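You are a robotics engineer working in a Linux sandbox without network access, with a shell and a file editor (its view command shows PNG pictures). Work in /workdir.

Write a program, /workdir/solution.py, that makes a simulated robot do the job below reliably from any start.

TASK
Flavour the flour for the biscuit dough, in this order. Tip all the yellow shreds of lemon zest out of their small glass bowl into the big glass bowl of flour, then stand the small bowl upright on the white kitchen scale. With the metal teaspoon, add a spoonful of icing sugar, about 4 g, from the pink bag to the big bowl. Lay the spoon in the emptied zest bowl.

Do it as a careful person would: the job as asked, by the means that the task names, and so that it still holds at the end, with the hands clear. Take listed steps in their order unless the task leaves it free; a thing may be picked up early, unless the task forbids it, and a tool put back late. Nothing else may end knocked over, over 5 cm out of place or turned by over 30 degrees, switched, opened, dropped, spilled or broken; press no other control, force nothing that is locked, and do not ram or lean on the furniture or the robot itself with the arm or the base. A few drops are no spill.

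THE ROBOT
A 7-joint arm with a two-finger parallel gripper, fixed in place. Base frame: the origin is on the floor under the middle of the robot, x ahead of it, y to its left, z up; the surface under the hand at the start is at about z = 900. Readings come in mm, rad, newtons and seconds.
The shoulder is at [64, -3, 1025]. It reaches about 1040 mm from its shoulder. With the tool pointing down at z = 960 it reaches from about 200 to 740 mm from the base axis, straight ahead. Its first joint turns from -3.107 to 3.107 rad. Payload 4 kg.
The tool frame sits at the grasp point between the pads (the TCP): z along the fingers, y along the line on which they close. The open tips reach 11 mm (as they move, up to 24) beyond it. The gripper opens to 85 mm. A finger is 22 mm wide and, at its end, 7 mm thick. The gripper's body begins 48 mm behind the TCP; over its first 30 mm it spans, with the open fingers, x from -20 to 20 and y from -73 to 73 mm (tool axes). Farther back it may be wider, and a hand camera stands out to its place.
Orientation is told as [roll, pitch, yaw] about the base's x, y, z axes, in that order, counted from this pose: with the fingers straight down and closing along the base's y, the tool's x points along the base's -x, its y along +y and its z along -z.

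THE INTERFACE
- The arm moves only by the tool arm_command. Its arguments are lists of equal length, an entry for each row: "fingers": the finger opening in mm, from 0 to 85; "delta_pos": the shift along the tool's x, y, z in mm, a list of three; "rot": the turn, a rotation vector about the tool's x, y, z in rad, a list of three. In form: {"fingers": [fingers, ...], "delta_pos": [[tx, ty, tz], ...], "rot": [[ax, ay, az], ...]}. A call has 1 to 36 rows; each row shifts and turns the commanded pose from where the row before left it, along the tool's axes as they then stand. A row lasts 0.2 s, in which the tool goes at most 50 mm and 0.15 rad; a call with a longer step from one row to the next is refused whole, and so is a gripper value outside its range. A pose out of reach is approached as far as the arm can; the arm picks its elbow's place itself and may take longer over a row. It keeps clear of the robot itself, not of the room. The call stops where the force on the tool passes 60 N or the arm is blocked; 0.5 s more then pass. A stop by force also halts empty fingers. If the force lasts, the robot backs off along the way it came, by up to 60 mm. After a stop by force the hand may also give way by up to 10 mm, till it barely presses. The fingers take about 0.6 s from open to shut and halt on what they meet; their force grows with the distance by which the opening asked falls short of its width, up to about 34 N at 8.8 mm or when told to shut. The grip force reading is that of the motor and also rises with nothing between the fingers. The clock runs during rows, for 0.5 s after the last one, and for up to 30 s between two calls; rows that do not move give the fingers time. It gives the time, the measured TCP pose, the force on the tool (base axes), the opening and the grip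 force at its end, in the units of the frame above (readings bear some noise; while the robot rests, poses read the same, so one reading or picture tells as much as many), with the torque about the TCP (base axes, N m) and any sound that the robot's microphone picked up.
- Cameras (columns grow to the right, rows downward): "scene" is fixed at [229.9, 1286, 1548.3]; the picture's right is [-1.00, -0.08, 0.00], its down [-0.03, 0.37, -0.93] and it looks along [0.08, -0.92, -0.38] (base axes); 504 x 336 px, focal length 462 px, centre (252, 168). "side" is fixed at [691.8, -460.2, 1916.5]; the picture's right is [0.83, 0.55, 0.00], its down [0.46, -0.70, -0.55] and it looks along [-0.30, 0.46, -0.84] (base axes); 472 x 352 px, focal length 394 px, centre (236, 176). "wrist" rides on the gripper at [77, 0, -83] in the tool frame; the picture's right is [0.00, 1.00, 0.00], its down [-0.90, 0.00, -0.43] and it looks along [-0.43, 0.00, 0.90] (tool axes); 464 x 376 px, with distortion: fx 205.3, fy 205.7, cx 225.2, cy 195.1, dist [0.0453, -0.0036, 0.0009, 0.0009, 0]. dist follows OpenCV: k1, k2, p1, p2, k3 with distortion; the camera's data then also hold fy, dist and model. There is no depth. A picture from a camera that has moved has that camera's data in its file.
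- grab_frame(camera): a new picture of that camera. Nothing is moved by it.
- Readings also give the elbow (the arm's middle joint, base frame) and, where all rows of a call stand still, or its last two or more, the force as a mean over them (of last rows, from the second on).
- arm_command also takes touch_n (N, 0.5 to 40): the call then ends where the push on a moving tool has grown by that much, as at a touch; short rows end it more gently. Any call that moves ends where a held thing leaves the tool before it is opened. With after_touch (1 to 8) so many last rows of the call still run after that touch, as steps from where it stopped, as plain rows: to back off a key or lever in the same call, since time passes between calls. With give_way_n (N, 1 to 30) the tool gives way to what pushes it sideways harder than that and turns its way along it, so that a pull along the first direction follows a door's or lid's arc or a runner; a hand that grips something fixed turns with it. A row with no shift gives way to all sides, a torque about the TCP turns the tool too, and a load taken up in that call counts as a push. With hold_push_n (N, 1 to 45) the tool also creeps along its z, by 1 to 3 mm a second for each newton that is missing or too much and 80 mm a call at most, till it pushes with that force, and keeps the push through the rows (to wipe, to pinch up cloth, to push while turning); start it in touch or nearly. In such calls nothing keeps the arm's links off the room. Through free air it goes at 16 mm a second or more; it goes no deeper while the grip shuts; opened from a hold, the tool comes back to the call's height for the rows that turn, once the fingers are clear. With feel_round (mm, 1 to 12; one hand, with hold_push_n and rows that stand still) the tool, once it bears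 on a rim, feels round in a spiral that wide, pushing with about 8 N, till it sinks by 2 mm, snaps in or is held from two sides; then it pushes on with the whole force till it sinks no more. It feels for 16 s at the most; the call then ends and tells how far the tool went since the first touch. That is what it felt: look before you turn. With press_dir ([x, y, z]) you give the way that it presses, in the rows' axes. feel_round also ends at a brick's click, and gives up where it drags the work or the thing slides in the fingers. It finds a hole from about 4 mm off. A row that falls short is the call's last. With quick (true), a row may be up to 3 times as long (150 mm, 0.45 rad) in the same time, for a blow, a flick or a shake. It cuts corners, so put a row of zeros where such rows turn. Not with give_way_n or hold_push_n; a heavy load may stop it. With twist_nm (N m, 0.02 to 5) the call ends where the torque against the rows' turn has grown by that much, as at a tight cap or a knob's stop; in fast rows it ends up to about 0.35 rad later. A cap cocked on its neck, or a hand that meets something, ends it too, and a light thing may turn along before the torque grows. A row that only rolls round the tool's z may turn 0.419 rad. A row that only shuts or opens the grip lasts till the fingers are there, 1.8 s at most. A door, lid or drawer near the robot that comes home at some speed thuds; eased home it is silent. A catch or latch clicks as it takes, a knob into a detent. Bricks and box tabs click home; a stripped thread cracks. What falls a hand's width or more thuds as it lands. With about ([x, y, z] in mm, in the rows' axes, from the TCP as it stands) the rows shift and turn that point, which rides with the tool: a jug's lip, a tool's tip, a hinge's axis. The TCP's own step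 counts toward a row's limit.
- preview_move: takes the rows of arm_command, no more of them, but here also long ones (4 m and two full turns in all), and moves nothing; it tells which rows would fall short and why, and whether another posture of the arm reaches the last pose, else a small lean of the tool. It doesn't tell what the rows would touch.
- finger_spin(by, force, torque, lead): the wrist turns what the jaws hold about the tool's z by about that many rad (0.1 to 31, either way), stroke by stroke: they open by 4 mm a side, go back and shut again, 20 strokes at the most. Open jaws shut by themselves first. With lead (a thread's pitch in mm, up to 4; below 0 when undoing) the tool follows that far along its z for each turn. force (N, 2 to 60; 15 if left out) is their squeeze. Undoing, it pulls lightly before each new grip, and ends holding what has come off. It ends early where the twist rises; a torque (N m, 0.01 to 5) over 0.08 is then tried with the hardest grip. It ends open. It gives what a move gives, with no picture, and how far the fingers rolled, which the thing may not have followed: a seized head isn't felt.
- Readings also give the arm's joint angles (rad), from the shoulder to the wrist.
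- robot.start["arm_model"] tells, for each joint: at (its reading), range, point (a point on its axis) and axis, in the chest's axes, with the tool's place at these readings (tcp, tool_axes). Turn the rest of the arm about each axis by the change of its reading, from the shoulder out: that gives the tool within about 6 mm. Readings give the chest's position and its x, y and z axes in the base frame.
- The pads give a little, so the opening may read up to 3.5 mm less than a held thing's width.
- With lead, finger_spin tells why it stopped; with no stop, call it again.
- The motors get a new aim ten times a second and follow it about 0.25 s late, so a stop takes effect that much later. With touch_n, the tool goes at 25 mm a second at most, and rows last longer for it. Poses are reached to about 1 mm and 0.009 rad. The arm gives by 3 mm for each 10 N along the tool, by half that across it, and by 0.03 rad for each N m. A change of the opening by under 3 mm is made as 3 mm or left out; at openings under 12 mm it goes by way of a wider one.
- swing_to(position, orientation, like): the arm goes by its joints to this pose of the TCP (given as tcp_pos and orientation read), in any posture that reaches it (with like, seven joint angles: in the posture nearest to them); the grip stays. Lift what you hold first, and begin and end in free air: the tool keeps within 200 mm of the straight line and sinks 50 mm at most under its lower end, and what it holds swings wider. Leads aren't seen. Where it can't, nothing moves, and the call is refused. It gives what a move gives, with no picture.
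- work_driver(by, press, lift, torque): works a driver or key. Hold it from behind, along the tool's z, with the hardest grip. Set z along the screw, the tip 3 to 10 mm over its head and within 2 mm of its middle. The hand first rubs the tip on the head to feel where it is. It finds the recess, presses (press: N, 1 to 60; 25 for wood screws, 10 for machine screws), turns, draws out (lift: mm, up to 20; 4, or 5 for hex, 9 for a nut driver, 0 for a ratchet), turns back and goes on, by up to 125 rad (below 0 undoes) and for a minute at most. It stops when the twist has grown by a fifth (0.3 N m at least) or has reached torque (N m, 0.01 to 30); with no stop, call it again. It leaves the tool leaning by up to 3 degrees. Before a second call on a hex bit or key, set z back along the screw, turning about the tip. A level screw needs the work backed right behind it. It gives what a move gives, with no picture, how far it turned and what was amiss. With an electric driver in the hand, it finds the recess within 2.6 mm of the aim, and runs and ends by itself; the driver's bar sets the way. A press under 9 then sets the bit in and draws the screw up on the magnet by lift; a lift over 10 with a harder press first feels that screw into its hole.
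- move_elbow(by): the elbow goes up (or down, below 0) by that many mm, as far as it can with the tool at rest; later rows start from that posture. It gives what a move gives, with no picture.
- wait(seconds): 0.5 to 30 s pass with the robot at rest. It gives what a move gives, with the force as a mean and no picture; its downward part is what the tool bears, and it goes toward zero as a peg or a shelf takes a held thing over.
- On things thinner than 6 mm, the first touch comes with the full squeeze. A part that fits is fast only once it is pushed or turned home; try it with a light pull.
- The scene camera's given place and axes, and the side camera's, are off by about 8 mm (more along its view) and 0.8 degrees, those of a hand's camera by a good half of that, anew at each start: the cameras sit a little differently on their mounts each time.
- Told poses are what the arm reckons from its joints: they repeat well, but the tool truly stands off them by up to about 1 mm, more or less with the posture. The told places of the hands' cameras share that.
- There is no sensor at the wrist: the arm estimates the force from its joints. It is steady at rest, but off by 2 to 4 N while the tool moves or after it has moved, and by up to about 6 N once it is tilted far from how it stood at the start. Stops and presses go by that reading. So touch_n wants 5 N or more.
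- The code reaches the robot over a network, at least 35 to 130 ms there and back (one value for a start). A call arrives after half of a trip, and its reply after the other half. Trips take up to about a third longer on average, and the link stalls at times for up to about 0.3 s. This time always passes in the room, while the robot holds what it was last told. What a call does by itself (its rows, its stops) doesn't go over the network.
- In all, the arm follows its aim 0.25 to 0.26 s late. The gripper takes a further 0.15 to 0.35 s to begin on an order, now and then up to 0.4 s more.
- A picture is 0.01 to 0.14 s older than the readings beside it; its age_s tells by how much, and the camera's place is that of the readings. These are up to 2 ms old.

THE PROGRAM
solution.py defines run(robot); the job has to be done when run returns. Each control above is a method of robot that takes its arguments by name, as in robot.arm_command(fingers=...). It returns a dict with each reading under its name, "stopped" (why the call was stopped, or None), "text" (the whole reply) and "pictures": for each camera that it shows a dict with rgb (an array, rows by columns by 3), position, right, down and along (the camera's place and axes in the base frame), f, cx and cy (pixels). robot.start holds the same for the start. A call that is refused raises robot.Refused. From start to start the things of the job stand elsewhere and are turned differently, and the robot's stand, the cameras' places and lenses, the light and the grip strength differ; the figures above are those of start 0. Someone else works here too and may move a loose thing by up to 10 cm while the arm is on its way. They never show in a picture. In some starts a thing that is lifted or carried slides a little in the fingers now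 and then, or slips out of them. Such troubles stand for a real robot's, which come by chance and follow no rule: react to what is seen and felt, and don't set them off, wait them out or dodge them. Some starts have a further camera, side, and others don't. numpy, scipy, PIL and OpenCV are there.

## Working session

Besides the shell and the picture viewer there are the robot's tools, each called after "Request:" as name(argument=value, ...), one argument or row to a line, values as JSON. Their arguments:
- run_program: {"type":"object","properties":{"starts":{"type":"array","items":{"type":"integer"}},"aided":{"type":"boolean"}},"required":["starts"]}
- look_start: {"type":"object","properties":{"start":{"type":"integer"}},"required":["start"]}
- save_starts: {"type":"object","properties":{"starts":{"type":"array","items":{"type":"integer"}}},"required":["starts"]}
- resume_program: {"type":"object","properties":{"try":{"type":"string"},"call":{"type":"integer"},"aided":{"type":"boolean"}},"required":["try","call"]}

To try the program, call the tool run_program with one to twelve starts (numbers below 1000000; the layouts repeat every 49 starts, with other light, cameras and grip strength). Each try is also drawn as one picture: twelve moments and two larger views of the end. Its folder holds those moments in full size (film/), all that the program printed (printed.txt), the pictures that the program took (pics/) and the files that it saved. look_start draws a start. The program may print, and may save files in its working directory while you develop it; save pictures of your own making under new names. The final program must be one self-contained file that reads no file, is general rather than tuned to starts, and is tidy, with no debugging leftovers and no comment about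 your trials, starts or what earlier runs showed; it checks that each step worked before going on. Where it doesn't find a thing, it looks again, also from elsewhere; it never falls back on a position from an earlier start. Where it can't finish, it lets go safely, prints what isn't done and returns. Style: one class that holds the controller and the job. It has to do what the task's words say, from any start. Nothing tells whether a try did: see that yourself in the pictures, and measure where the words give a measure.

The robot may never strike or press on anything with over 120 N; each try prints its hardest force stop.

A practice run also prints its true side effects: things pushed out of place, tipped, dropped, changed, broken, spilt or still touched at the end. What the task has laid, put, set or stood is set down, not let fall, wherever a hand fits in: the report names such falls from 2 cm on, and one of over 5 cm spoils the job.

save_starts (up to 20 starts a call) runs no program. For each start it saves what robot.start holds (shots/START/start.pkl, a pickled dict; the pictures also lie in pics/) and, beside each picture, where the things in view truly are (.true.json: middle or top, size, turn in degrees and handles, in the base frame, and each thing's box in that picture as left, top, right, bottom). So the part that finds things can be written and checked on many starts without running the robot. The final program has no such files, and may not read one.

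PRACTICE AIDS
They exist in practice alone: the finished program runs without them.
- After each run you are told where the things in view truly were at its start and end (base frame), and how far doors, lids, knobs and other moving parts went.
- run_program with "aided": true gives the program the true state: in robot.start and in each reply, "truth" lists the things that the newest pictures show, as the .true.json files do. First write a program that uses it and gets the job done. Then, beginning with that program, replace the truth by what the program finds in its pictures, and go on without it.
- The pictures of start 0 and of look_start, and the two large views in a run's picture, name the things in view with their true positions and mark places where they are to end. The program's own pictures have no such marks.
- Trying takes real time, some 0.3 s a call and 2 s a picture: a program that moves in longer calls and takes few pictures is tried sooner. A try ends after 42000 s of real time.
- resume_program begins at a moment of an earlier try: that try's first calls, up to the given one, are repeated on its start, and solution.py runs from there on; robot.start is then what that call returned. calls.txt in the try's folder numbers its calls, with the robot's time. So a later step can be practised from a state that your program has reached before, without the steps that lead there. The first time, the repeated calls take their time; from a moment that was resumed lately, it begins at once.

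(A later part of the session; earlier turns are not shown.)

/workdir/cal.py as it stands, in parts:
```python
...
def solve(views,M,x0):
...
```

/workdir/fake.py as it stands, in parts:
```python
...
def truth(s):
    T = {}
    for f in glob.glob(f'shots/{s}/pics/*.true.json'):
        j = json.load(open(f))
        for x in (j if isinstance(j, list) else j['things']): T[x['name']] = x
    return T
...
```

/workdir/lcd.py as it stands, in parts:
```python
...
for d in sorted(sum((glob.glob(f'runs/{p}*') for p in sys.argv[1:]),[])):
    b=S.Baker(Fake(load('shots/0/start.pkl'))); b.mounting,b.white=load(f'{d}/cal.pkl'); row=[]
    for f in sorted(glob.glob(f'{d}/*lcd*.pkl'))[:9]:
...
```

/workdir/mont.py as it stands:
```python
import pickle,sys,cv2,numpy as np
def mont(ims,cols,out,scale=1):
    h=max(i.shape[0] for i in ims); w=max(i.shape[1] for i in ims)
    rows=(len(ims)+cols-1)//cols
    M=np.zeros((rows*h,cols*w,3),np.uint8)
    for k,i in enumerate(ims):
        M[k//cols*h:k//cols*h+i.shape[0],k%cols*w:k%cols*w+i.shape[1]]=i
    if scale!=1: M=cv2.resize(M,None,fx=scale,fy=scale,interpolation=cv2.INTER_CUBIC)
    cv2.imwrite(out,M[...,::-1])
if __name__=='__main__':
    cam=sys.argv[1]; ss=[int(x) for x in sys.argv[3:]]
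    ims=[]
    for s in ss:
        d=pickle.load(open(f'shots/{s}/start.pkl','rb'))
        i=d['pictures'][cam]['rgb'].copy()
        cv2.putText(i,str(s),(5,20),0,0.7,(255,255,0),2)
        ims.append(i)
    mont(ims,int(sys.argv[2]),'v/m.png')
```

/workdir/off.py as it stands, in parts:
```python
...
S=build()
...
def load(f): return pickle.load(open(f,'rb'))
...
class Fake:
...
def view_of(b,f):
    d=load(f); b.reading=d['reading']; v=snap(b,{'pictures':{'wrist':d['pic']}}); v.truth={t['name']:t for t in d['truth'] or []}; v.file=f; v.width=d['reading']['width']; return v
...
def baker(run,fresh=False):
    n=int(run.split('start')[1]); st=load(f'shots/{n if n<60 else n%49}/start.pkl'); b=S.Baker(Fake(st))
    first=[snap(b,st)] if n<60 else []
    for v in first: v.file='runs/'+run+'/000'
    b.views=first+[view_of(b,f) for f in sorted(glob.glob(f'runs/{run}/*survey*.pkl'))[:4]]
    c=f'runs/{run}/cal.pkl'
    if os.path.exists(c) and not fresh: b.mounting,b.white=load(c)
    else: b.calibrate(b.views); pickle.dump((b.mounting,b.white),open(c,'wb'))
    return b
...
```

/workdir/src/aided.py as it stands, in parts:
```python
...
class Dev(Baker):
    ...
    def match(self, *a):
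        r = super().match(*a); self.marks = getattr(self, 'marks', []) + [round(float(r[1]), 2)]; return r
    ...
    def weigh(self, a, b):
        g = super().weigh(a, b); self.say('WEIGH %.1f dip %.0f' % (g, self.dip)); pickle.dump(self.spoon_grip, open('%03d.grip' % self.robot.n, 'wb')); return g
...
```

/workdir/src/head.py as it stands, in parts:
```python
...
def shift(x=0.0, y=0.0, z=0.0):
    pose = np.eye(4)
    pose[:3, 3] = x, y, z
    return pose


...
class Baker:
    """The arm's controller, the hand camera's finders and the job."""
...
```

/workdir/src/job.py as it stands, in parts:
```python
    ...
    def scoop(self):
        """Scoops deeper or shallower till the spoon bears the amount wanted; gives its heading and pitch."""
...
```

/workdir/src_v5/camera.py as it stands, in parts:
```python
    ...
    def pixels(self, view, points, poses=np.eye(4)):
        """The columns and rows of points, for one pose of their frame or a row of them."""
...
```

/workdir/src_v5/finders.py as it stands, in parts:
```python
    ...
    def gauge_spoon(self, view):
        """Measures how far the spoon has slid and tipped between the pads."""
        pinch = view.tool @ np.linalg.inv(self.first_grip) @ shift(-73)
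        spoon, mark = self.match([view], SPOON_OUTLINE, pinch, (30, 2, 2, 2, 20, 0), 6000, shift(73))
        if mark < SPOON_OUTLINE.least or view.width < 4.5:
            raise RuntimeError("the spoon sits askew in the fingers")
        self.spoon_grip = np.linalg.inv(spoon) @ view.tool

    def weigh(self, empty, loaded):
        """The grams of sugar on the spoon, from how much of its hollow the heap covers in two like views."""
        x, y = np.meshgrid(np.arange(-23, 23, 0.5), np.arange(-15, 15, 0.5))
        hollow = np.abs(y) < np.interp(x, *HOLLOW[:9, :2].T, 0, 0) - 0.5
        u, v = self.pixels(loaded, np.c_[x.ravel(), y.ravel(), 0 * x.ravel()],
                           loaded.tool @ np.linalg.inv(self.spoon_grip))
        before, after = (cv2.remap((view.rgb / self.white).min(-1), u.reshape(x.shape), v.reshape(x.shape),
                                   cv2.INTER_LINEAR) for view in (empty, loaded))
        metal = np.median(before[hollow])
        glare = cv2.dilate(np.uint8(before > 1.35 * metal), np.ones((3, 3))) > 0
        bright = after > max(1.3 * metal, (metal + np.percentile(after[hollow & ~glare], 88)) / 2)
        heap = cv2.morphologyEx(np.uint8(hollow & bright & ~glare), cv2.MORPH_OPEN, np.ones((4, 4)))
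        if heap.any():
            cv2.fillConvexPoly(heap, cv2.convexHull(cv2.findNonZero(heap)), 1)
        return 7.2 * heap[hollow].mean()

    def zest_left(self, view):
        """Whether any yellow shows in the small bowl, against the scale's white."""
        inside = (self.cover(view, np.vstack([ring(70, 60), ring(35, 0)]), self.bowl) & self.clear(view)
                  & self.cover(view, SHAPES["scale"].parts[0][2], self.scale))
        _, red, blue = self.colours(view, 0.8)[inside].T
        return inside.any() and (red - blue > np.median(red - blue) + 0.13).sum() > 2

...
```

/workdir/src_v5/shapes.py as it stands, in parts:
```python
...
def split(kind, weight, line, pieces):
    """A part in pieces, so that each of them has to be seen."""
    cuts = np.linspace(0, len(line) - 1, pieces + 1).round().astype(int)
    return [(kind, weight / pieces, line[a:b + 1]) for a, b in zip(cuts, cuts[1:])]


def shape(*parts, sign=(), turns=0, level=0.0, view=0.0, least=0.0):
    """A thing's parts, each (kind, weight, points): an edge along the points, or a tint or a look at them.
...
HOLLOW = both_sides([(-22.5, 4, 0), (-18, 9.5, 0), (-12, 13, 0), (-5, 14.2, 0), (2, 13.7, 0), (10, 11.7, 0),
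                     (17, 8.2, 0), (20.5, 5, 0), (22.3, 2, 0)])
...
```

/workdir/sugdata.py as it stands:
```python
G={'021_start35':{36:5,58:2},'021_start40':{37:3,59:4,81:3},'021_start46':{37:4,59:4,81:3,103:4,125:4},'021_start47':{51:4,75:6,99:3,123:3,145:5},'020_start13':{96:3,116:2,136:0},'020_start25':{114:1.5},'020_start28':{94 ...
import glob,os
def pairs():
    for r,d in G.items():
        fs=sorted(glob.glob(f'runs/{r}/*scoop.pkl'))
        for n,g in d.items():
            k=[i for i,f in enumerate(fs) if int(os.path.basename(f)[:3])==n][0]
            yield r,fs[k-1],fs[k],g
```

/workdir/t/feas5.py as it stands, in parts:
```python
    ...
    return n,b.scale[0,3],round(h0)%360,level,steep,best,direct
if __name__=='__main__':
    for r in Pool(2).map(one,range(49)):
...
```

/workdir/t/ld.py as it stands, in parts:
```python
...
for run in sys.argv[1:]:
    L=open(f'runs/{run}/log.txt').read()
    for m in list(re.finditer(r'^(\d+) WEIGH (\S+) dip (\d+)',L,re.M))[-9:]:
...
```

View /workdir/v/m.png

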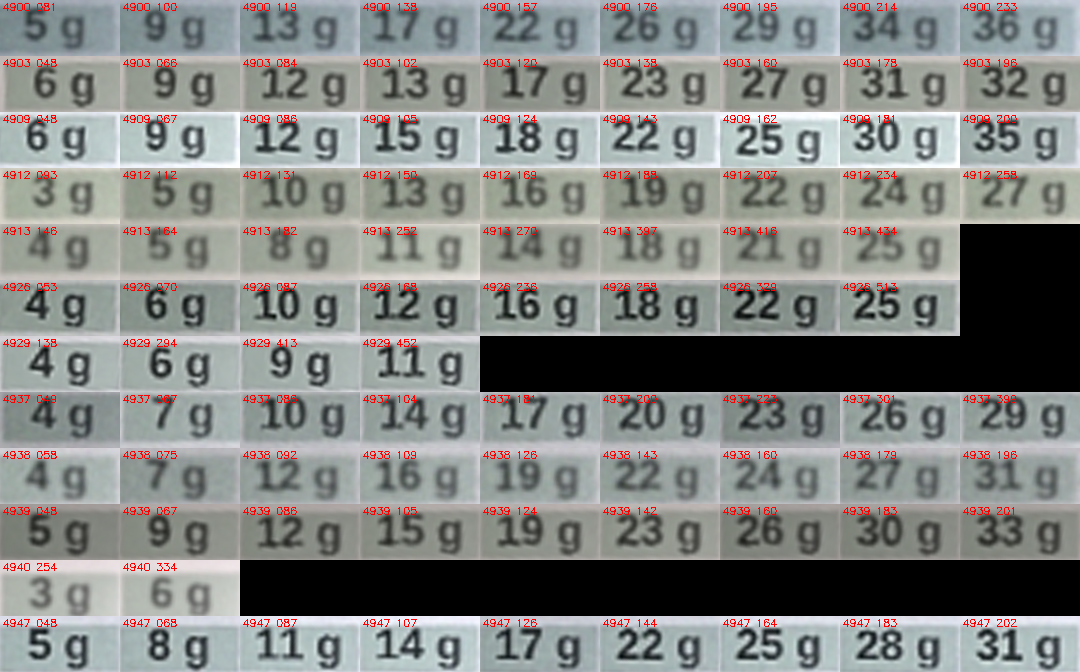

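```bash
cd /workdir && export OMP_NUM_THREADS=1 OPENBLAS_NUM_THREADS=1 && cat > t/sd.py <<'E'
import sys; sys.path.insert(0,'/workdir')
from off import *
import re
CUM={'042_start4900':'5 9 13 17 22 26 29 34 36','042_start4903':'6 9 12 13 17 23 27 31 32','042_start4909':'6 9 12 15 18 22 25 30 35','042_start4912':'3 5 10 13 16 19 22 24 27',
'042_start4913':'4 5 8 11 14 18 21 25','042_start4926':'4 6 10 12 16 18 22 25','042_start4929':'4 6 9 11','042_start4937':'4 7 10 14 17 20 23 26 29','042_start4938':'4 7 12 16 19 22 24 27 31',
'042_start4939':'5 9 12 15 19 23 26 30 33','042_start4940':'3 6','042_start4947':'5 8 11 14 17 22 25 28 31'}
if os.path.exists('t/cum2.py'): exec(open('t/cum2.py').read())
X,Y=np.meshgrid(np.arange(40,-26,-0.5),np.arange(-22,22.1,0.5),indexing='ij')
def rects(b,run,k):
    fs=sorted(glob.glob(f'runs/{run}/*scoop.pkl')); i=[j for j,f in enumerate(fs) if int(os.path.basename(f)[:3])==k][0]
    ve,vl=view_of(b,fs[i-1]),view_of(b,fs[i]); b.spoon_grip=load(f'runs/{run}/{k:03d}.grip')
    u,w=b.pixels(vl,np.c_[X.ravel(),Y.ravel(),0*X.ravel()],vl.tool@np.linalg.inv(b.spoon_grip))
    E,L=(cv2.remap(v.rgb,u.reshape(X.shape),w.reshape(X.shape),cv2.INTER_LINEAR) for v in (ve,vl))
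    return dict(run=run,k=k,E=E,L=L,white=b.white,old=b.weigh(ve,vl),files=(fs[i-1],fs[i]),grip=b.spoon_grip)
if __name__=='__main__':
    out=[]
    for run,c in CUM.items():
        b=S.Baker(Fake(load('shots/0/start.pkl'))); b.mounting,b.white=load(f'runs/{run}/cal.pkl')
        g=np.diff([0]+[int(x) for x in c.split()])
        ms=re.findall(r'SAMPLE (\d+) (\S+) (\d+) (\d+)',open(f'runs/{run}/log.txt').read()); assert len(ms)==len(g),run
        for i,(m,gg) in enumerate(zip(ms,g)): out.append(dict(rects(b,run,int(m[0])),g=gg,i=i,dip=int(m[2]),level=int(m[3])))
    pickle.dump(out,open('t/sd.pkl','wb'))
    g=np.array([o['g'] for o in out]); e=np.array([o['old'] for o in out]); c=np.polyfit(e,g,1)
    print(len(g),'sd g',g.std().round(2),'fit',c.round(2),'res',(np.polyval(c,e)-g).std().round(2),'raw',(e-g).mean().round(2),(e-g).std().round(2))
    ims=[]
    for o in sorted(out,key=lambda o:(o['g'],o['old'])):
        im=np.ascontiguousarray(np.uint8((o['L']/o['white']*180).clip(0,255))); cv2.putText(im,f"{o['g']} {o['old']:.1f}",(1,128),0,0.45,(255,255,0),1); ims.append(im)
    ims+=[ims[0]*0]*(-len(ims)%16)
    cv2.imwrite('v/m.png',np.vstack([np.hstack(ims[k:k+16]) for k in range(0,len(ims),16)])[...,::-1])
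E
python t/sd.py
```

```text
94 sd g 1.01 fit [0.81 1.01] res 0.73 raw -0.45 0.75
```

View /workdir/v/m.png

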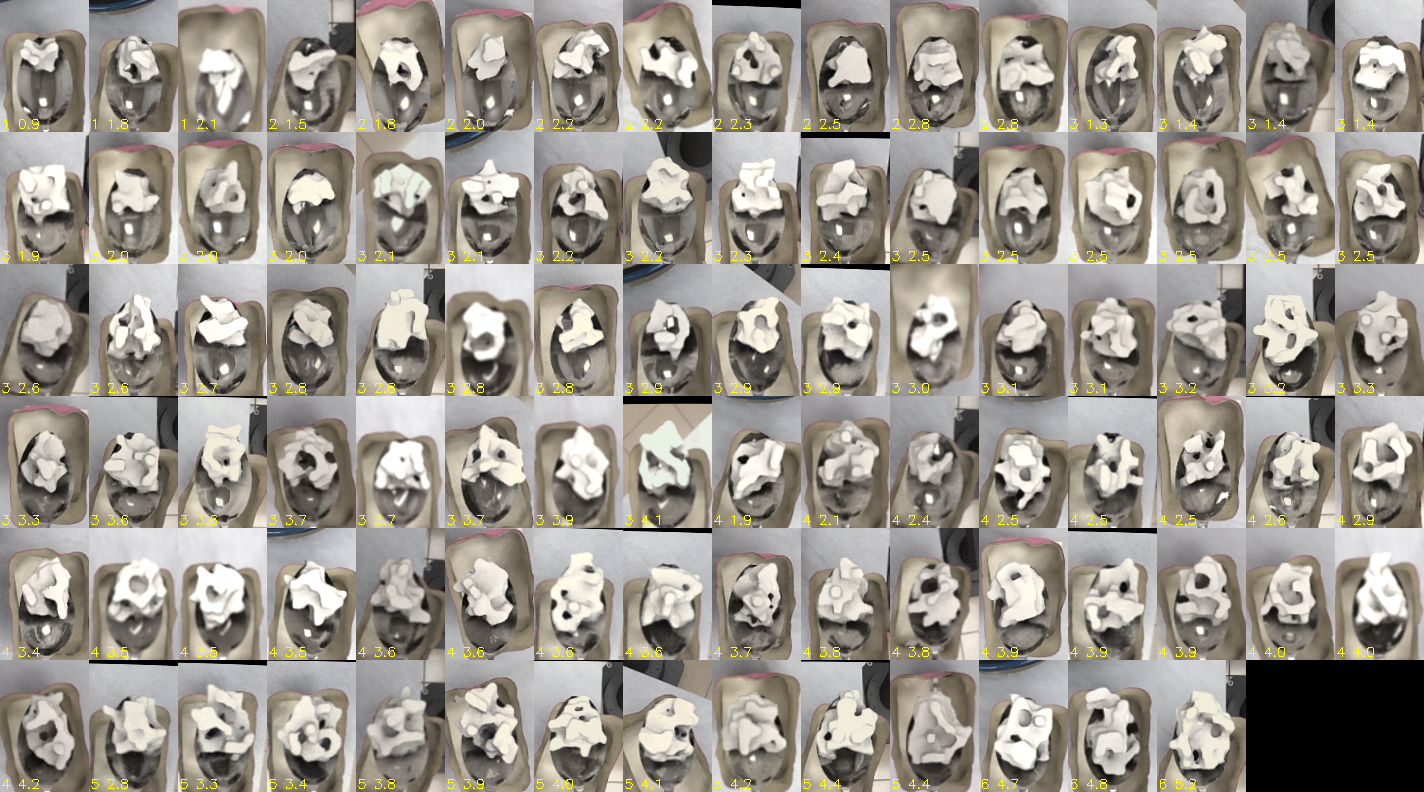

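```bash
cd /workdir && export OMP_NUM_THREADS=1 OPENBLAS_NUM_THREADS=1 && cat > t/sf.py <<'E'
import sys; sys.path.insert(0,'/workdir/t')
from sd import *
import itertools
D=load('t/sd.pkl'); g=np.array([o['g'] for o in D],float)
H=S.HOLLOW[:9]; hollow=np.abs(Y)<np.interp(X,H[:,0],H[:,1],0,0)-0.5
def disk(n): return cv2.getStructuringElement(cv2.MORPH_ELLIPSE,(n,n))
def seg(o,frac=0.72,pct=80,dif=0.08,op=7,cl=0,hull=True,wide=8,chan='min'):
    f=(lambda a:a.min(-1)) if chan=='min' else (lambda a:a[...,2])
    e,l=f(o['E']/o['white']),f(o['L']/o['white'])
    level=np.percentile(l[hollow&(X>0)],pct)
    near=cv2.dilate(np.uint8(hollow),disk(4*wide+1))>0 if wide else hollow
    changed=np.abs(np.log((l+.02)/(e+.02)))>dif
    m=(l>frac*level)&near&changed
    m=cv2.morphologyEx(np.uint8(m),cv2.MORPH_OPEN,disk(op))
    n,lab,st,_=cv2.connectedComponentsWithStats(m)
    if n>1:
        big=st[1:,4].max(); m=np.uint8(np.isin(lab,[k for k in range(1,n) if st[k,4]>0.25*big]))
    if cl: m=cv2.morphologyEx(m,cv2.MORPH_CLOSE,disk(cl))
    if hull and m.any(): cv2.fillConvexPoly(m,cv2.convexHull(cv2.findNonZero(m)),1)
    return m>0
def score(F):
    F=np.c_[np.ones(len(g)),F]; c=np.linalg.lstsq(F,g,rcond=None)[0]; return (F@c-g).std(),c
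if __name__=='__main__':
    R=[]
    for frac,pct,dif,op,(cl,hull),wide in itertools.product((0.6,0.66,0.72,0.78),(70,85),(0.06,0.12,0.2),(5,9),((0,True),(21,False)),(0,4,10)):
        kw=dict(frac=frac,pct=pct,dif=dif,op=op,cl=cl,hull=hull,wide=wide)
        a=np.array([seg(o,**kw).sum()/4 for o in D]); s,c=score(a); R.append((round(s,3),c.round(4),kw))
    R.sort(key=lambda r:r[0])
    for r in R[:15]: print(r)
    print(R[len(R)//2])
E
time python t/sf.py
```

```text
(np.float64(0.673), array([0.4512, 0.0053]), {'frac': 0.66, 'pct': 70, 'dif': 0.06, 'op': 5, 'cl': 0, 'hull': True, 'wide': 4})
(np.float64(0.683), array([0.5187, 0.0052]), {'frac': 0.66, 'pct': 85, 'dif': 0.06, 'op': 5, 'cl': 0, 'hull': True, 'wide': 4})
(np.float64(0.702), array([0.6609, 0.005 ]), {'frac': 0.6, 'pct': 85, 'dif': 0.12, 'op': 5, 'cl': 0, 'hull': True, 'wide': 4})
(np.float64(0.703), array([0.5717, 0.0051]), {'frac': 0.6, 'pct': 70, 'dif': 0.12, 'op': 5, 'cl': 0, 'hull': True, 'wide': 4})
(np.float64(0.705), array([0.8815, 0.0047]), {'frac': 0.66, 'pct': 85, 'dif': 0.12, 'op': 5, 'cl': 0, 'hull': True, 'wide': 10})
(np.float64(0.707), array([0.7937, 0.0047]), {'frac': 0.6, 'pct': 85, 'dif': 0.12, 'op': 5, 'cl': 0, 'hull': True, 'wide': 10})
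(np.float64(0.708), array([0.8645, 0.0047]), {'frac': 0.66, 'pct': 70, 'dif': 0.12, 'op': 5, 'cl': 0, 'hull': True, 'wide': 10})
(np.float64(0.708), array([0.7199, 0.005 ]), {'frac': 0.72, 'pct': 70, 'dif': 0.06, 'op': 5, 'cl': 0, 'hull': True, 'wide': 4})
(np.float64(0.709), array([0.6874, 0.0055]), {'frac': 0.66, 'pct': 70, 'dif': 0.06, 'op': 5, 'cl': 21, 'hull': False, 'wide': 4})
(np.float64(0.711), array([0.7329, 0.0047]), {'frac': 0.6, 'pct': 70, 'dif': 0.12, 'op': 5, 'cl': 0, 'hull': True, 'wide': 10})
(np.float64(0.712), array([0.919 , 0.0048]), {'frac': 0.72, 'pct': 70, 'dif': 0.12, 'op': 5, 'cl': 0, 'hull': True, 'wide': 10})
(np.float64(0.714), array([0.7938, 0.0049]), {'frac': 0.66, 'pct': 70, 'dif': 0.12, 'op': 5, 'cl': 0, 'hull': True, 'wide': 4})
(np.float64(0.715), array([0.7656, 0.0055]), {'frac': 0.66, 'pct': 85, 'dif': 0.06, 'op': 5, 'cl': 21, 'hull': False, 'wide': 4})
(np.float64(0.72), array([0.9431, 0.0049]), {'frac': 0.78, 'pct': 70, 'dif': 0.06, 'op': 5, 'cl': 0, 'hull': True, 'wide': 4})
(np.float64(0.722), array([1.0489, 0.005 ]), {'frac': 0.78, 'pct': 70, 'dif': 0.12, 'op': 5, 'cl': 0, 'hull': True, 'wide': 4})
(np.float64(0.872), array([1.8451, 0.0039]), {'frac': 0.72, 'pct': 70, 'dif': 0.12, 'op': 9, 'cl': 0, 'hull': True, 'wide': 4})
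real	1m3.447s
user	1m2.537s
sys	0m5.779s
```

```bash
cd /workdir && export OMP_NUM_THREADS=1 OPENBLAS_NUM_THREADS=1 && cat > t/sv.py <<'E'
from sf import *
def sheet(masks,est,top=32):
    ims=[]
    for k in np.argsort(-np.abs(est-g))[:top]:
        o=D[k]; im=cv2.resize(np.uint8((o['L']/o['white']*170).clip(0,255)),None,fx=2,fy=2,interpolation=cv2.INTER_CUBIC)
        cs,_=cv2.findContours(cv2.resize(np.uint8(masks[k]),None,fx=2,fy=2,interpolation=cv2.INTER_NEAREST),cv2.RETR_LIST,cv2.CHAIN_APPROX_NONE); cv2.drawContours(im,cs,-1,(255,0,0),1)
        cv2.putText(im,f"{o['run'][-2:]}.{o['i']} {o['g']} {est[k]:.1f}",(1,258),0,0.55,(255,255,0),2); ims.append(im)
    cv2.imwrite('v/m.png',np.vstack([np.hstack(ims[k:k+8]) for k in range(0,len(ims),8)])[...,::-1])
if __name__=='__main__':
    M=[seg(o,frac=0.66,pct=70,dif=0.06,op=5,wide=4) for o in D]; a=np.array([m.sum()/4 for m in M]); s,c=score(a); sheet(M,c[0]+c[1]*a,24)
E
python t/sv.py
```

```text
(no output)
```

View /workdir/v/m.png

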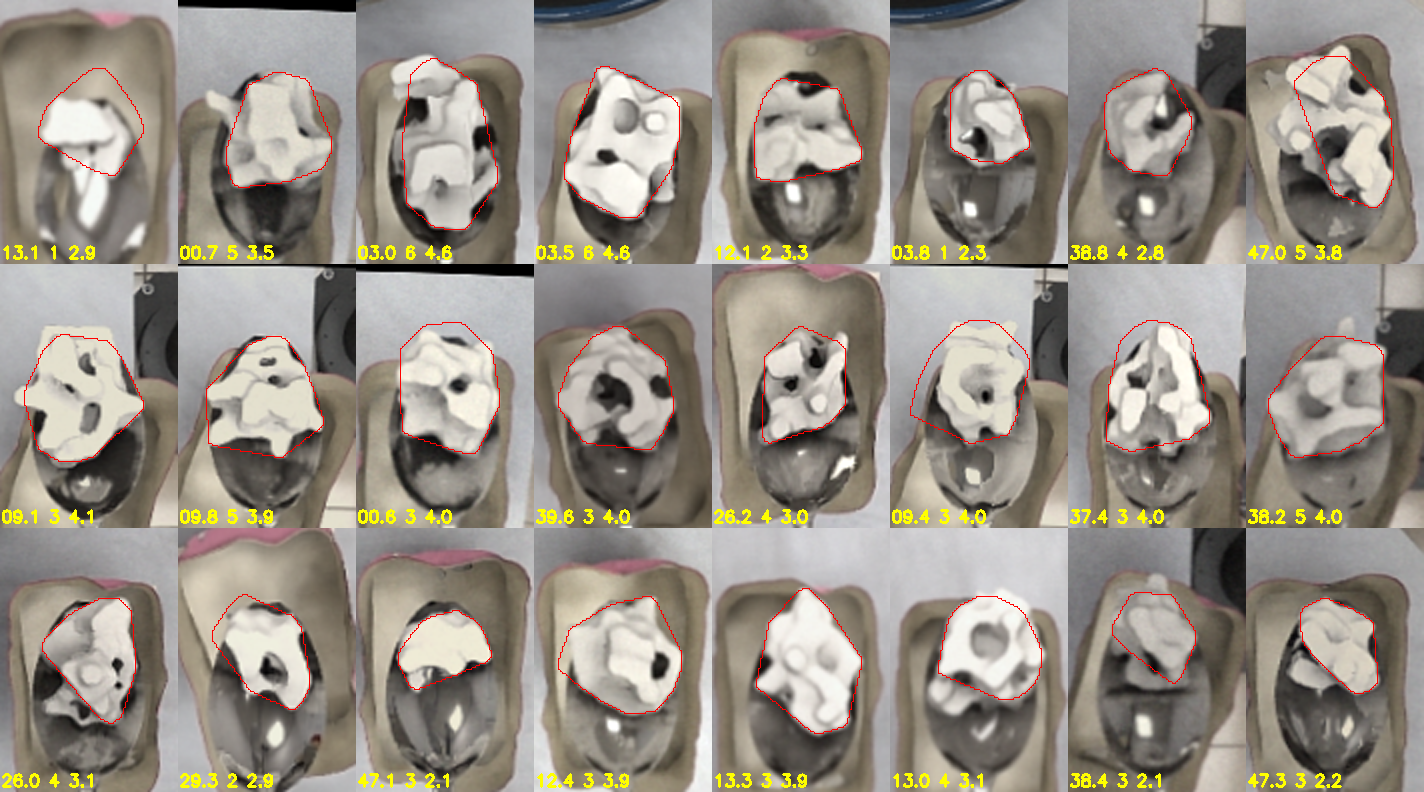

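```bash
cd /workdir && export OMP_NUM_THREADS=1 OPENBLAS_NUM_THREADS=1 && cat > t/sg.py <<'E'
from sf import *
runs=np.array([o['run'] for o in D])
def cv(F,lam=1e-6):
    F=np.c_[F]; mu,sd=F.mean(0),F.std(0)+1e-9; Z=(F-mu)/sd; p=np.zeros(len(g))
    for r in set(runs):
        t=runs!=r; c=np.linalg.solve(Z[t].T@Z[t]+lam*np.eye(Z.shape[1]),Z[t].T@(g[t]-g[t].mean())); p[~t]=Z[~t]@c+g[t].mean()
    e=p-g; lag=np.mean([e[k]*e[k+1] for k in range(len(g)-1) if runs[k]==runs[k+1]])
    return round(e.std(),3), round(lag,3)
if __name__=='__main__':
    M=[seg(o,frac=0.66,pct=70,dif=0.06,op=5,wide=4) for o in D]; M0=[seg(o,frac=0.66,pct=70,dif=0.06,op=5,wide=4,hull=False) for o in D]
    f=dict(area=[m.sum() for m in M],raw=[m.sum() for m in M0],inner=[(m&hollow).sum() for m in M],rear=[np.percentile(X[m],3) for m in M],old=[o['old'] for o in D],
           first=[o['i']==0 for o in D],level=[o['level'] for o in D],dip=[o['dip'] for o in D])
    def soft(o,lo,hi,wide):
        l=(o['L']/o['white']).min(-1); lv=np.percentile(l[hollow&(X>0)],70); return np.clip((cv2.morphologyEx(l,cv2.MORPH_OPEN,disk(7))/lv-lo)/(hi-lo),0,1)
    for lo,hi in ((0.5,0.7),(0.55,0.8),(0.6,0.9)):
        f[f'soft{lo}']=[soft(o,lo,hi,0)[hollow].mean() for o in D]
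    # mirrored heap: the rear of the hollow darkens and loses its glare as the heap grows
    f['dark']=[np.log(np.mean((o['L']/o['white']).min(-1)[hollow&(X<-14)])/np.mean((o['E']/o['white']).min(-1)[hollow&(X<-14)])) for o in D]
    f['dark2']=[np.log(np.median((o['L']/o['white']).min(-1)[hollow&(X<-12)])/np.percentile((o['L']/o['white']).min(-1)[hollow&(X>0)],70)) for o in D]
    f={k:np.array(v,float) for k,v in f.items()}
    for k in f: print(k,cv(f[k]))
    R=sorted((cv(np.c_[tuple(f[k] for k in ks)]),ks) for n in (2,3) for ks in itertools.combinations(f,n))
    for r in R[:8]: print(r)
    print([r for r in R if len(r[1])==2][:5])
    G=[]
    for o in D:
        s=soft(o,0.4,0.9,0); s=(s+s[:,::-1])/2; G.append([s[(X>=a)&(X<a+6)&(np.abs(Y)>=b)&(np.abs(Y)<b+6)].mean() for a in range(-22,36,6) for b in (0,6,12)])
    for lam in (3,10,30,100): print(lam,cv(np.array(G),lam),cv(np.c_[np.array(G),f['area'],f['area'],f['area'],f['old']],lam))
E
python t/sg.py
```

```text
area (np.float64(0.694), np.float64(-0.078))
raw (np.float64(0.772), np.float64(-0.068))
inner (np.float64(0.697), np.float64(-0.069))
rear (np.float64(0.788), np.float64(-0.113))
old (np.float64(0.749), np.float64(-0.054))
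first (np.float64(0.96), np.float64(0.067))
level (np.float64(1.016), np.float64(-0.054))
dip (np.float64(1.029), np.float64(-0.016))
soft0.5 (np.float64(0.859), np.float64(-0.137))
soft0.55 (np.float64(0.813), np.float64(-0.149))
soft0.6 (np.float64(0.815), np.float64(-0.147))
dark (np.float64(1.018), np.float64(-0.057))
dark2 (np.float64(0.982), np.float64(-0.075))
((np.float64(0.662), np.float64(-0.078)), ('area', 'old', 'dark2'))
((np.float64(0.664), np.float64(-0.087)), ('area', 'old'))
((np.float64(0.664), np.float64(-0.079)), ('area', 'old', 'first'))
((np.float64(0.666), np.float64(-0.086)), ('area', 'old', 'level'))
((np.float64(0.666), np.float64(-0.084)), ('area', 'raw', 'old'))
((np.float64(0.668), np.float64(-0.084)), ('area', 'old', 'dip'))
((np.float64(0.669), np.float64(-0.101)), ('area', 'rear', 'old'))
((np.float64(0.67), np.float64(-0.058)), ('area', 'first', 'dark2'))
[((np.float64(0.664), np.float64(-0.087)), ('area', 'old')), ((np.float64(0.674), np.float64(-0.084)), ('inner', 'old')), ((np.float64(0.679), np.float64(-0.07)), ('area', 'dark2')), ((np.float64(0.684), np.float64(-0.092)), ('area', 'rear')), ((np.float64(0.685), np.float64(-0.067)), ('area', 'first'))]
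3 (np.float64(0.936), np.float64(-0.06)) (np.float64(0.858), np.float64(-0.025))
10 (np.float64(0.914), np.float64(-0.077)) (np.float64(0.815), np.float64(-0.049))
30 (np.float64(0.886), np.float64(-0.089)) (np.float64(0.776), np.float64(-0.075))
100 (np.float64(0.871), np.float64(-0.099)) (np.float64(0.755), np.float64(-0.099))
```

```bash
cd /workdir && export OMP_NUM_THREADS=1 OPENBLAS_NUM_THREADS=1 && cat > t/sh.py <<'E'
from sg import *
for o in D:
    b=S.Baker(Fake(load('shots/0/start.pkl'))); b.mounting,b.white=load(f"runs/{o['run']}/cal.pkl")
    ve,vl=(view_of(b,f) for f in o['files']); b.first_grip=o['grip']
    pinch=vl.tool@np.linalg.inv(o['grip'])@S.shift(-73)
    sp,mark=b.match([vl],S.SPOON_OUTLINE,pinch,(30,2,2,2,20,0),6000,S.shift(73))
    ue,we=b.pixels(vl,np.array([[-22,0,0.]]),vl.tool@np.linalg.inv(o['grip'])); ul,wl=b.pixels(vl,np.array([[-22,0,0.]]),sp)
    t=[(np.linalg.inv(v.tool)@[*v.truth['teaspoon']['centre'],1])[:3] for v in (ve,vl)]
    o['px']=float(np.hypot(ue-ul,we-wl)[0]); o['slid']=np.linalg.norm(t[0]-t[1]); o['mark']=mark; o['dw']=abs(ve.width-vl.width)
for o in sorted(D,key=lambda o:-o['px'])[:14]: print(o['run'],o['i'],'px %.1f true slide %.1f mark %.2f dw %.1f'%(o['px'],o['slid'],o['mark'],o['dw']))
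print([ (o['run'][-2:],o['i'],round(o['slid'],1)) for o in sorted(D,key=lambda o:-o['slid'])[:8]], min(o['mark'] for o in D))
R=[]
for frac,pct,dif,op,wide in itertools.product((0.62,0.66,0.7),(55,70),(0.0,0.03,0.06),(3,5),(2,4,6)):
    kw=dict(frac=frac,pct=pct,dif=dif,op=op,wide=wide); R.append((cv(np.array([seg(o,**kw).sum()/4 for o in D]))[0],kw))
R.sort(key=lambda r:r[0])
for r in R[:8]: print(r)
E
python t/sh.py; sed -n '/^36[0-9] /,/^44[0-9] /p' runs/042_start4940/log.txt | grep -v "^[0-9]* swing\|look_from\|rise" | sed 's/ q \[[^]]*\]//' | cut -c1-170 | head -70
```

```text
042_start4940 0 px 23.2 true slide 1.0 mark 0.35 dw 0.0
042_start4939 0 px 19.4 true slide 0.5 mark 0.37 dw 0.0
042_start4938 0 px 8.3 true slide 0.7 mark 0.34 dw 0.0
042_start4913 2 px 8.1 true slide 3.7 mark 0.40 dw 0.0
042_start4900 1 px 7.2 true slide 0.5 mark 0.31 dw 0.0
042_start4912 6 px 5.3 true slide 1.0 mark 0.30 dw 0.0
042_start4947 0 px 5.1 true slide 0.6 mark 0.34 dw 0.0
042_start4913 1 px 4.9 true slide 3.8 mark 0.34 dw 0.0
042_start4912 7 px 4.3 true slide 1.6 mark 0.29 dw 0.0
042_start4926 7 px 4.3 true slide 0.3 mark 0.34 dw 0.0
042_start4903 2 px 3.6 true slide 1.3 mark 0.45 dw 0.0
042_start4900 7 px 3.5 true slide 0.6 mark 0.31 dw 0.0
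042_start4912 8 px 3.4 true slide 1.0 mark 0.27 dw 0.0
042_start4903 1 px 3.0 true slide 0.9 mark 0.27 dw 0.0
[('13', 1, np.float64(3.8)), ('13', 2, np.float64(3.7)), ('29', 1, np.float64(2.7)), ('13', 3, np.float64(2.4)), ('40', 1, np.float64(1.8)), ('13', 6, np.float64(1.6)), ('29', 3, np.float64(1.6)), ('12', 7, np.float64(1.6))] 0.22277404
(np.float64(0.684), {'frac': 0.7, 'pct': 70, 'dif': 0.06, 'op': 3, 'wide': 2})
(np.float64(0.685), {'frac': 0.7, 'pct': 55, 'dif': 0.06, 'op': 5, 'wide': 4})
(np.float64(0.687), {'frac': 0.7, 'pct': 70, 'dif': 0.03, 'op': 5, 'wide': 2})
(np.float64(0.694), {'frac': 0.66, 'pct': 70, 'dif': 0.06, 'op': 5, 'wide': 4})
(np.float64(0.698), {'frac': 0.62, 'pct': 70, 'dif': 0.06, 'op': 5, 'wide': 2})
(np.float64(0.698), {'frac': 0.7, 'pct': 55, 'dif': 0.06, 'op': 5, 'wide': 2})
(np.float64(0.703), {'frac': 0.62, 'pct': 55, 'dif': 0.06, 'op': 5, 'wide': 2})
(np.float64(0.705), {'frac': 0.7, 'pct': 70, 'dif': 0.06, 'op': 5, 'wide': 4})
360 arm_c t796 [282. 471. 971.] F [0.1, 1.6, 0.7] w 24.0    take_spoon/grasp_spoon/begin/move
361 FIND spoon [0.6, 0.6] moved 2 err [-0.8 -0.6] h 0 tilt 3
362 arm_c t797 [282. 473. 940.] F [0.5, 0.2, 1.2] w 24.0    take_spoon/grasp_spoon/move
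363 arm_c t801 [282. 473. 926.] F [0.9, 0.9, 1.8] w 24.0  stopped in row 13: the force on the tool changed by as much   take_spoon/grasp_spoon/move
364 arm_c t802 [282. 473. 926.] F [0.8, 1.1, 1.2] w 24.0    take_spoon/grasp_spoon/move
365 FIND spoon [0.49, 0.49] moved 0 err [-1.  -0.6] h -0 tilt 3
366 arm_c t804 [282. 473. 926.] F [0.5, 1.5, 1.8] w 8.4    take_spoon/grasp_spoon/fingers/move
367 arm_c t805 [281. 473. 962.] F [0.3, 1.5, 0.4] w 8.4    take_spoon/grasp_spoon/move
368 GAUGE [0.4] [ 0.7 -0.9 -0. ] turn 0 [ 0.6  1.1 -0.1] tilt err 0
369 SETBACK stopped in row 8: the held thing left the tool; the commanded pose is now the measured one
370 arm_c t810 [ 282.  473. 1153.] F [1.9, 1.1, 1.3] w 85.2    locate/fingers/move
373 FIND bag [0.51, 0.51] moved 0 err [-0.  -2.5] h 1 tilt 0
374 arm_c t817 [ 343. -311. 1142.] F [-0.8, -0.9, 0.5] w 85.2    take_spoon/locate/fingers/move
375 arm_c t819 [ 343. -311. 1142.] F [-0.9, -0.9, 0.4] w 85.2    take_spoon/locate/seek/survey/survey/fingers/move
384 SURVEY [0.43, 0.48, 0.49, 0.52, 0.48] cpu 4.6 ('big', 'err [-0.2 -2.6] h 0 tilt 0') ('bowl', 'err [-0.7  3.3] h 0 tilt 0') ('scale', 'err [ 0.3 -2.4] h 0 tilt None') 
387 FIND spoon [0.46, 0.47] moved 0 err [-503.9 -706.7] h -102 tilt 176
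387 ROOM [0.03]
391 arm_c t853 [666. 164. 986.] F [1.6, -0.1, 1.9] w 85.2    take_spoon/right_spoon/right_spoon/spoon_face_down/spoon_face_down/begin/move
392 FACEDOWN False [0.4, 0.29] err [-503.9 -706.7] h -102 tilt 176
393 arm_c t855 [667. 163. 985.] F [2.2, -0.3, 1.0] w 0.0    take_spoon/right_spoon/right_spoon/level_spoon/fingers/move
396 arm_c t863 [613. 198. 974.] F [-1.0, 0.8, -0.1] w 0.0    take_spoon/right_spoon/right_spoon/level_spoon/begin/move
397 arm_c t864 [612. 197. 939.] F [0.4, 0.9, 0.3] w 0.0    take_spoon/right_spoon/right_spoon/level_spoon/move
398 arm_c t866 [612. 198. 936.] F [0.4, 0.8, 0.6] w 0.0  stopped in row 7: the force on the tool changed by as much a  take_spoon/right_spoon/right_spoon/level_spoon/move
399 arm_c t867 [612. 198. 976.] F [-0.6, 0.0, 1.4] w 0.0    take_spoon/right_spoon/right_spoon/level_spoon/withdraw/move
400 arm_c t869 [612. 198. 976.] F [-0.6, 0.3, 1.0] w 85.2    take_spoon/locate/fingers/move
404 FIND spoon [0.46, 0.48] moved 1 err [-504.6 -707.7] h -102 tilt 176
405 arm_c t876 [ 626.  160. 1062.] F [0.7, 0.6, 1.1] w 23.6    take_spoon/grasp_spoon/fingers/move
408 arm_c t881 [639. 194. 971.] F [1.5, 1.2, 1.1] w 23.6    take_spoon/grasp_spoon/begin/move
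409 FIND spoon [0.43, 0.45] moved 0 err [-504.9 -707.3] h -101 tilt 176
410 arm_c t883 [638. 193. 944.] F [0.9, 1.2, 6.1] w 23.6    take_spoon/grasp_spoon/move
411 arm_c t884 [638. 193. 944.] F [0.7, 0.3, 2.2] w 23.6  stopped in row 3: the force on the tool changed by as much a  take_spoon/grasp_spoon/move
411 SETBACK the fingers did not get down beside the spoon
412 arm_c t886 [638. 193. 944.] F [0.9, 0.5, 1.4] w 23.6    free_hand/fingers/move
413 arm_c t887 [638. 193. 999.] F [0.7, 1.4, 0.3] w 23.6    free_hand/withdraw/move
415 arm_c t891 [ 638.  194. 1119.] F [1.1, 1.1, 0.2] w 85.2    locate/fingers/move
417 FIND bag [0.54, 0.54] moved 1 err [ 0.8 -2.5] h 0 tilt 0
418 arm_c t896 [ 311. -302. 1142.] F [-0.1, 0.4, 1.2] w 85.2    take_spoon/locate/fingers/move
421 FIND spoon [0.46, 0.47] moved 0 err [-504.5 -707.5] h -102 tilt 176
421 ROOM [0.03]
424 arm_c t909 [668. 162. 985.] F [1.9, -0.3, 0.5] w 85.2    take_spoon/right_spoon/right_spoon/spoon_face_down/spoon_face_down/begin/move
425 FACEDOWN False [0.4, 0.28] err [-504.5 -707.5] h -102 tilt 176
426 arm_c t911 [668. 162. 985.] F [1.8, -0.2, 0.5] w 0.0    take_spoon/right_spoon/right_spoon/level_spoon/fingers/move
429 arm_c t919 [613. 197. 974.] F [1.0, 0.4, 0.9] w 0.0    take_spoon/right_spoon/right_spoon/level_spoon/begin/move
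430 arm_c t920 [614. 197. 940.] F [0.7, 0.1, 0.9] w 0.0    take_spoon/right_spoon/right_spoon/level_spoon/move
431 arm_c t922 [613. 198. 936.] F [0.1, 0.8, 1.5] w 0.0  stopped in row 7: the force on the tool changed by as much a  take_spoon/right_spoon/right_spoon/level_spoon/move
432 arm_c t924 [614. 197. 977.] F [0.4, 0.1, 0.8] w 0.0    take_spoon/right_spoon/right_spoon/level_spoon/withdraw/move
433 arm_c t926 [614. 197. 976.] F [0.5, 0.1, 1.0] w 85.2    take_spoon/locate/fingers/move
437 FIND spoon [0.46, 0.47] moved 1 err [-505.2 -707.8] h -102 tilt 176
438 arm_c t933 [ 626.  159. 1062.] F [2.0, 1.5, 1.3] w 24.4    take_spoon/grasp_spoon/fingers/move
```

View /workdir/runs/042_start4940/film.png

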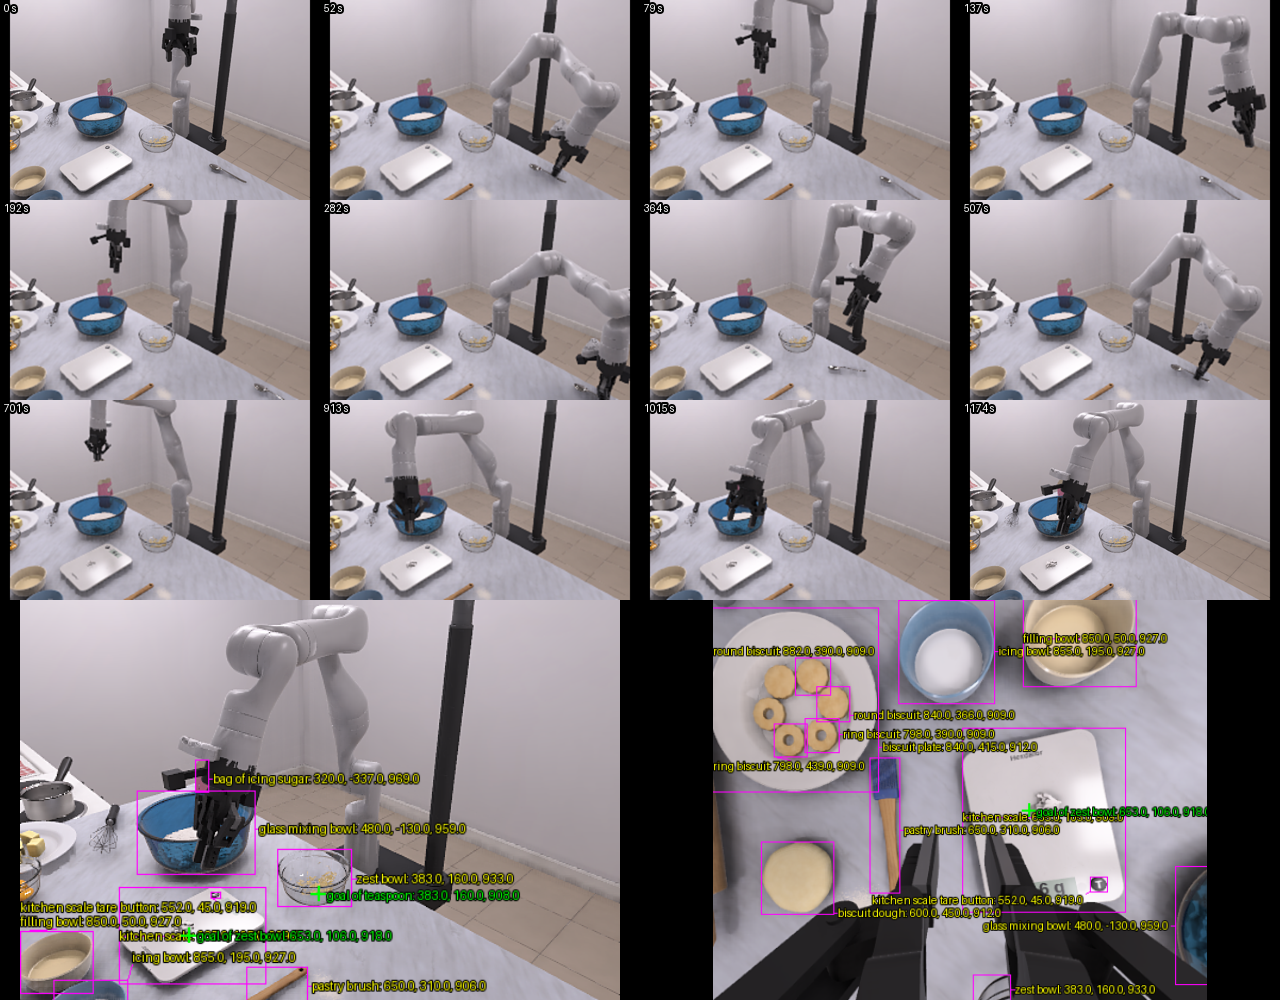

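```bash
cd /workdir && export OMP_NUM_THREADS=1 OPENBLAS_NUM_THREADS=1 && python - <<'E'
s=open('src/finders.py').read()
a=s.index('    def weigh('); b=s.index('    def zest_left')
s=s[:a]+'''    def weigh(self, empty, loaded):
        """The grams of sugar on the spoon, from the area of the bright heap by which two like views differ."""
        x, y = np.meshgrid(np.arange(-27, 27, 0.5), np.arange(-19, 19, 0.5))
        hollow = np.abs(y) < np.interp(x, *HOLLOW[:9, :2].T, 0, 0) - 0.5
        u, v = self.pixels(loaded, np.c_[x.ravel(), y.ravel(), 0 * x.ravel()],
                           loaded.tool @ np.linalg.inv(self.spoon_grip))
        before, after = (cv2.remap((view.rgb / self.white).min(-1), u.reshape(x.shape), v.reshape(x.shape),
                                   cv2.INTER_LINEAR) for view in (empty, loaded))
        bright = after > 0.68 * np.percentile(after[hollow & (x > 0)], 70)
        changed = np.abs(after - before) > 0.06 * before
        speck, overhang = (cv2.getStructuringElement(cv2.MORPH_ELLIPSE, (size, size)) for size in (5, 13))
        heap = cv2.morphologyEx(cv2.dilate(np.uint8(hollow), overhang) * (bright & changed), cv2.MORPH_OPEN, speck)
        lumps = cv2.findContours(heap, cv2.RETR_EXTERNAL, cv2.CHAIN_APPROX_SIMPLE)[0]
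        if not lumps:
            return 0.0
        largest = max(map(cv2.contourArea, lumps))
        outline = cv2.convexHull(np.vstack([lump for lump in lumps if cv2.contourArea(lump) >= largest / 4]))
        return 0.5 + cv2.contourArea(outline) / 700

'''+s[b:]
open('src/finders.py','w').write(s)
E
cat > t/si.py <<'E'
import sys; sys.path.insert(0,'/workdir/t')
from sd import *
from sugdata import pairs
D=load('t/sd.pkl'); g=np.array([o['g'] for o in D],float); e=[]
def bk(run):
    b=S.Baker(Fake(load('shots/0/start.pkl'))); b.mounting,b.white=load(f"runs/{run}/cal.pkl"); return b
for o in D:
    b=bk(o['run']); b.spoon_grip=o['grip']; e.append(b.weigh(*(view_of(b,f) for f in o['files'])))
e=np.array(e); c=np.polyfit(e,g,1); print('fit',c.round(3),'res',(np.polyval(c,e)-g).std().round(2),'bias',(e-g).mean().round(2))
k=(e>=3.3)&(e<=4.7); print('accepted',k.sum(),np.unique(g[k],return_counts=True),g[k].mean().round(2))
print('first',[(round(x,1),int(y)) for x,y,o in zip(e,g,D) if o['i']==0])
R=[]
for r,fe,fl,gg in pairs():
    b=baker(r); ve,vl=view_of(b,fe),view_of(b,fl)
    try: b.gauge_spoon(ve)
    except RuntimeError: continue
    if abs(ve.width-vl.width)<0.25: R.append((gg,round(b.weigh(ve,vl),1)))
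R=np.array(sorted(R)); print('older set',R.tolist(),(R[:,1]-R[:,0]).mean().round(2),(R[:,1]-R[:,0]).std().round(2))
for run in RUNS:
    if run[:3] not in ('024','028','031','032','037','038','041') or not os.path.exists(f'runs/{run}/cal.pkl'): continue
    b=bk(run); fs=sorted(glob.glob(f'runs/{run}/[0-9]*.pkl')); out=[]
    for gf in sorted(glob.glob(f'runs/{run}/*.grip')):
        n=os.path.basename(gf)[:3]; i=[j for j,f in enumerate(fs) if os.path.basename(f)[:3]==n][0]; b.spoon_grip=load(gf)
        v,w=view_of(b,fs[i-1]),view_of(b,fs[i])
        out.append('%s:%.1f'%(n,b.weigh(v,w)) if 'scoop' in fs[i] else '[tipped %.1f]'%b.weigh(w,v))
    if out: print(run,*out[-10:])
E
python t/si.py
```

```text
fit [ 0.996 -0.031] res 0.69 bias 0.04
accepted 50 (array([2., 3., 4., 5.]), array([ 1, 20, 20,  9])) 3.74
first [(np.float64(4.5), 5), (np.float64(4.8), 6), (np.float64(5.5), 6), (np.float64(3.6), 3), (np.float64(3.1), 4), (np.float64(3.2), 4), (np.float64(4.1), 4), (np.float64(4.0), 4), (np.float64(4.0), 4), (np.float64(5.0), 5), (np.float64(4.2), 3), (np.float64(3.4), 5)]
older set [[0.0, 0.0], [1.5, 3.1], [2.0, 2.5], [2.0, 4.3], [3.0, 2.6], [3.0, 3.0], [3.0, 3.1], [3.0, 3.2], [3.0, 3.9], [3.0, 5.2], [4.0, 3.3], [4.0, 4.0], [4.0, 4.0], [4.0, 4.5], [4.0, 4.5], [4.0, 4.7], [5.0, 4.3], [5.0, 5.1], [6.0, 5.6]] 0.39 0.83
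024_start0 085:4.4 095:4.9 106:4.5 117:5.2 [tipped 5.2]
024_start12 158:3.9 178:3.9 200:2.8 268:2.2 279:5.7 290:6.1 301:3.9 312:4.6 [tipped 4.9]
028_start25 123:2.3 [tipped 2.2]
028_start26 169:4.1 [tipped 3.6]
032_start20 174:5.2 [tipped 3.4]
032_start28 083:3.9 [tipped 4.1]
032_start34 186:4.0 [tipped 3.1]
032_start37 084:4.2 [tipped 4.4]
032_start38 225:3.9 [tipped 4.2]
032_start39 118:4.9 [tipped 4.5]
037_start317 114:4.4 [tipped 3.9]
038_start731 196:3.7 205:4.5 [tipped 4.4]
041_start12 083:2.3 178:3.9 [tipped 3.9]
041_start32 444:2.6 453:3.5 462:3.9 471:2.6 480:3.1 489:3.7 498:3.4 507:2.8 575:4.5 [tipped 4.5]
041_start8 083:3.2 092:3.3 101:2.7 [tipped 4.2]
```

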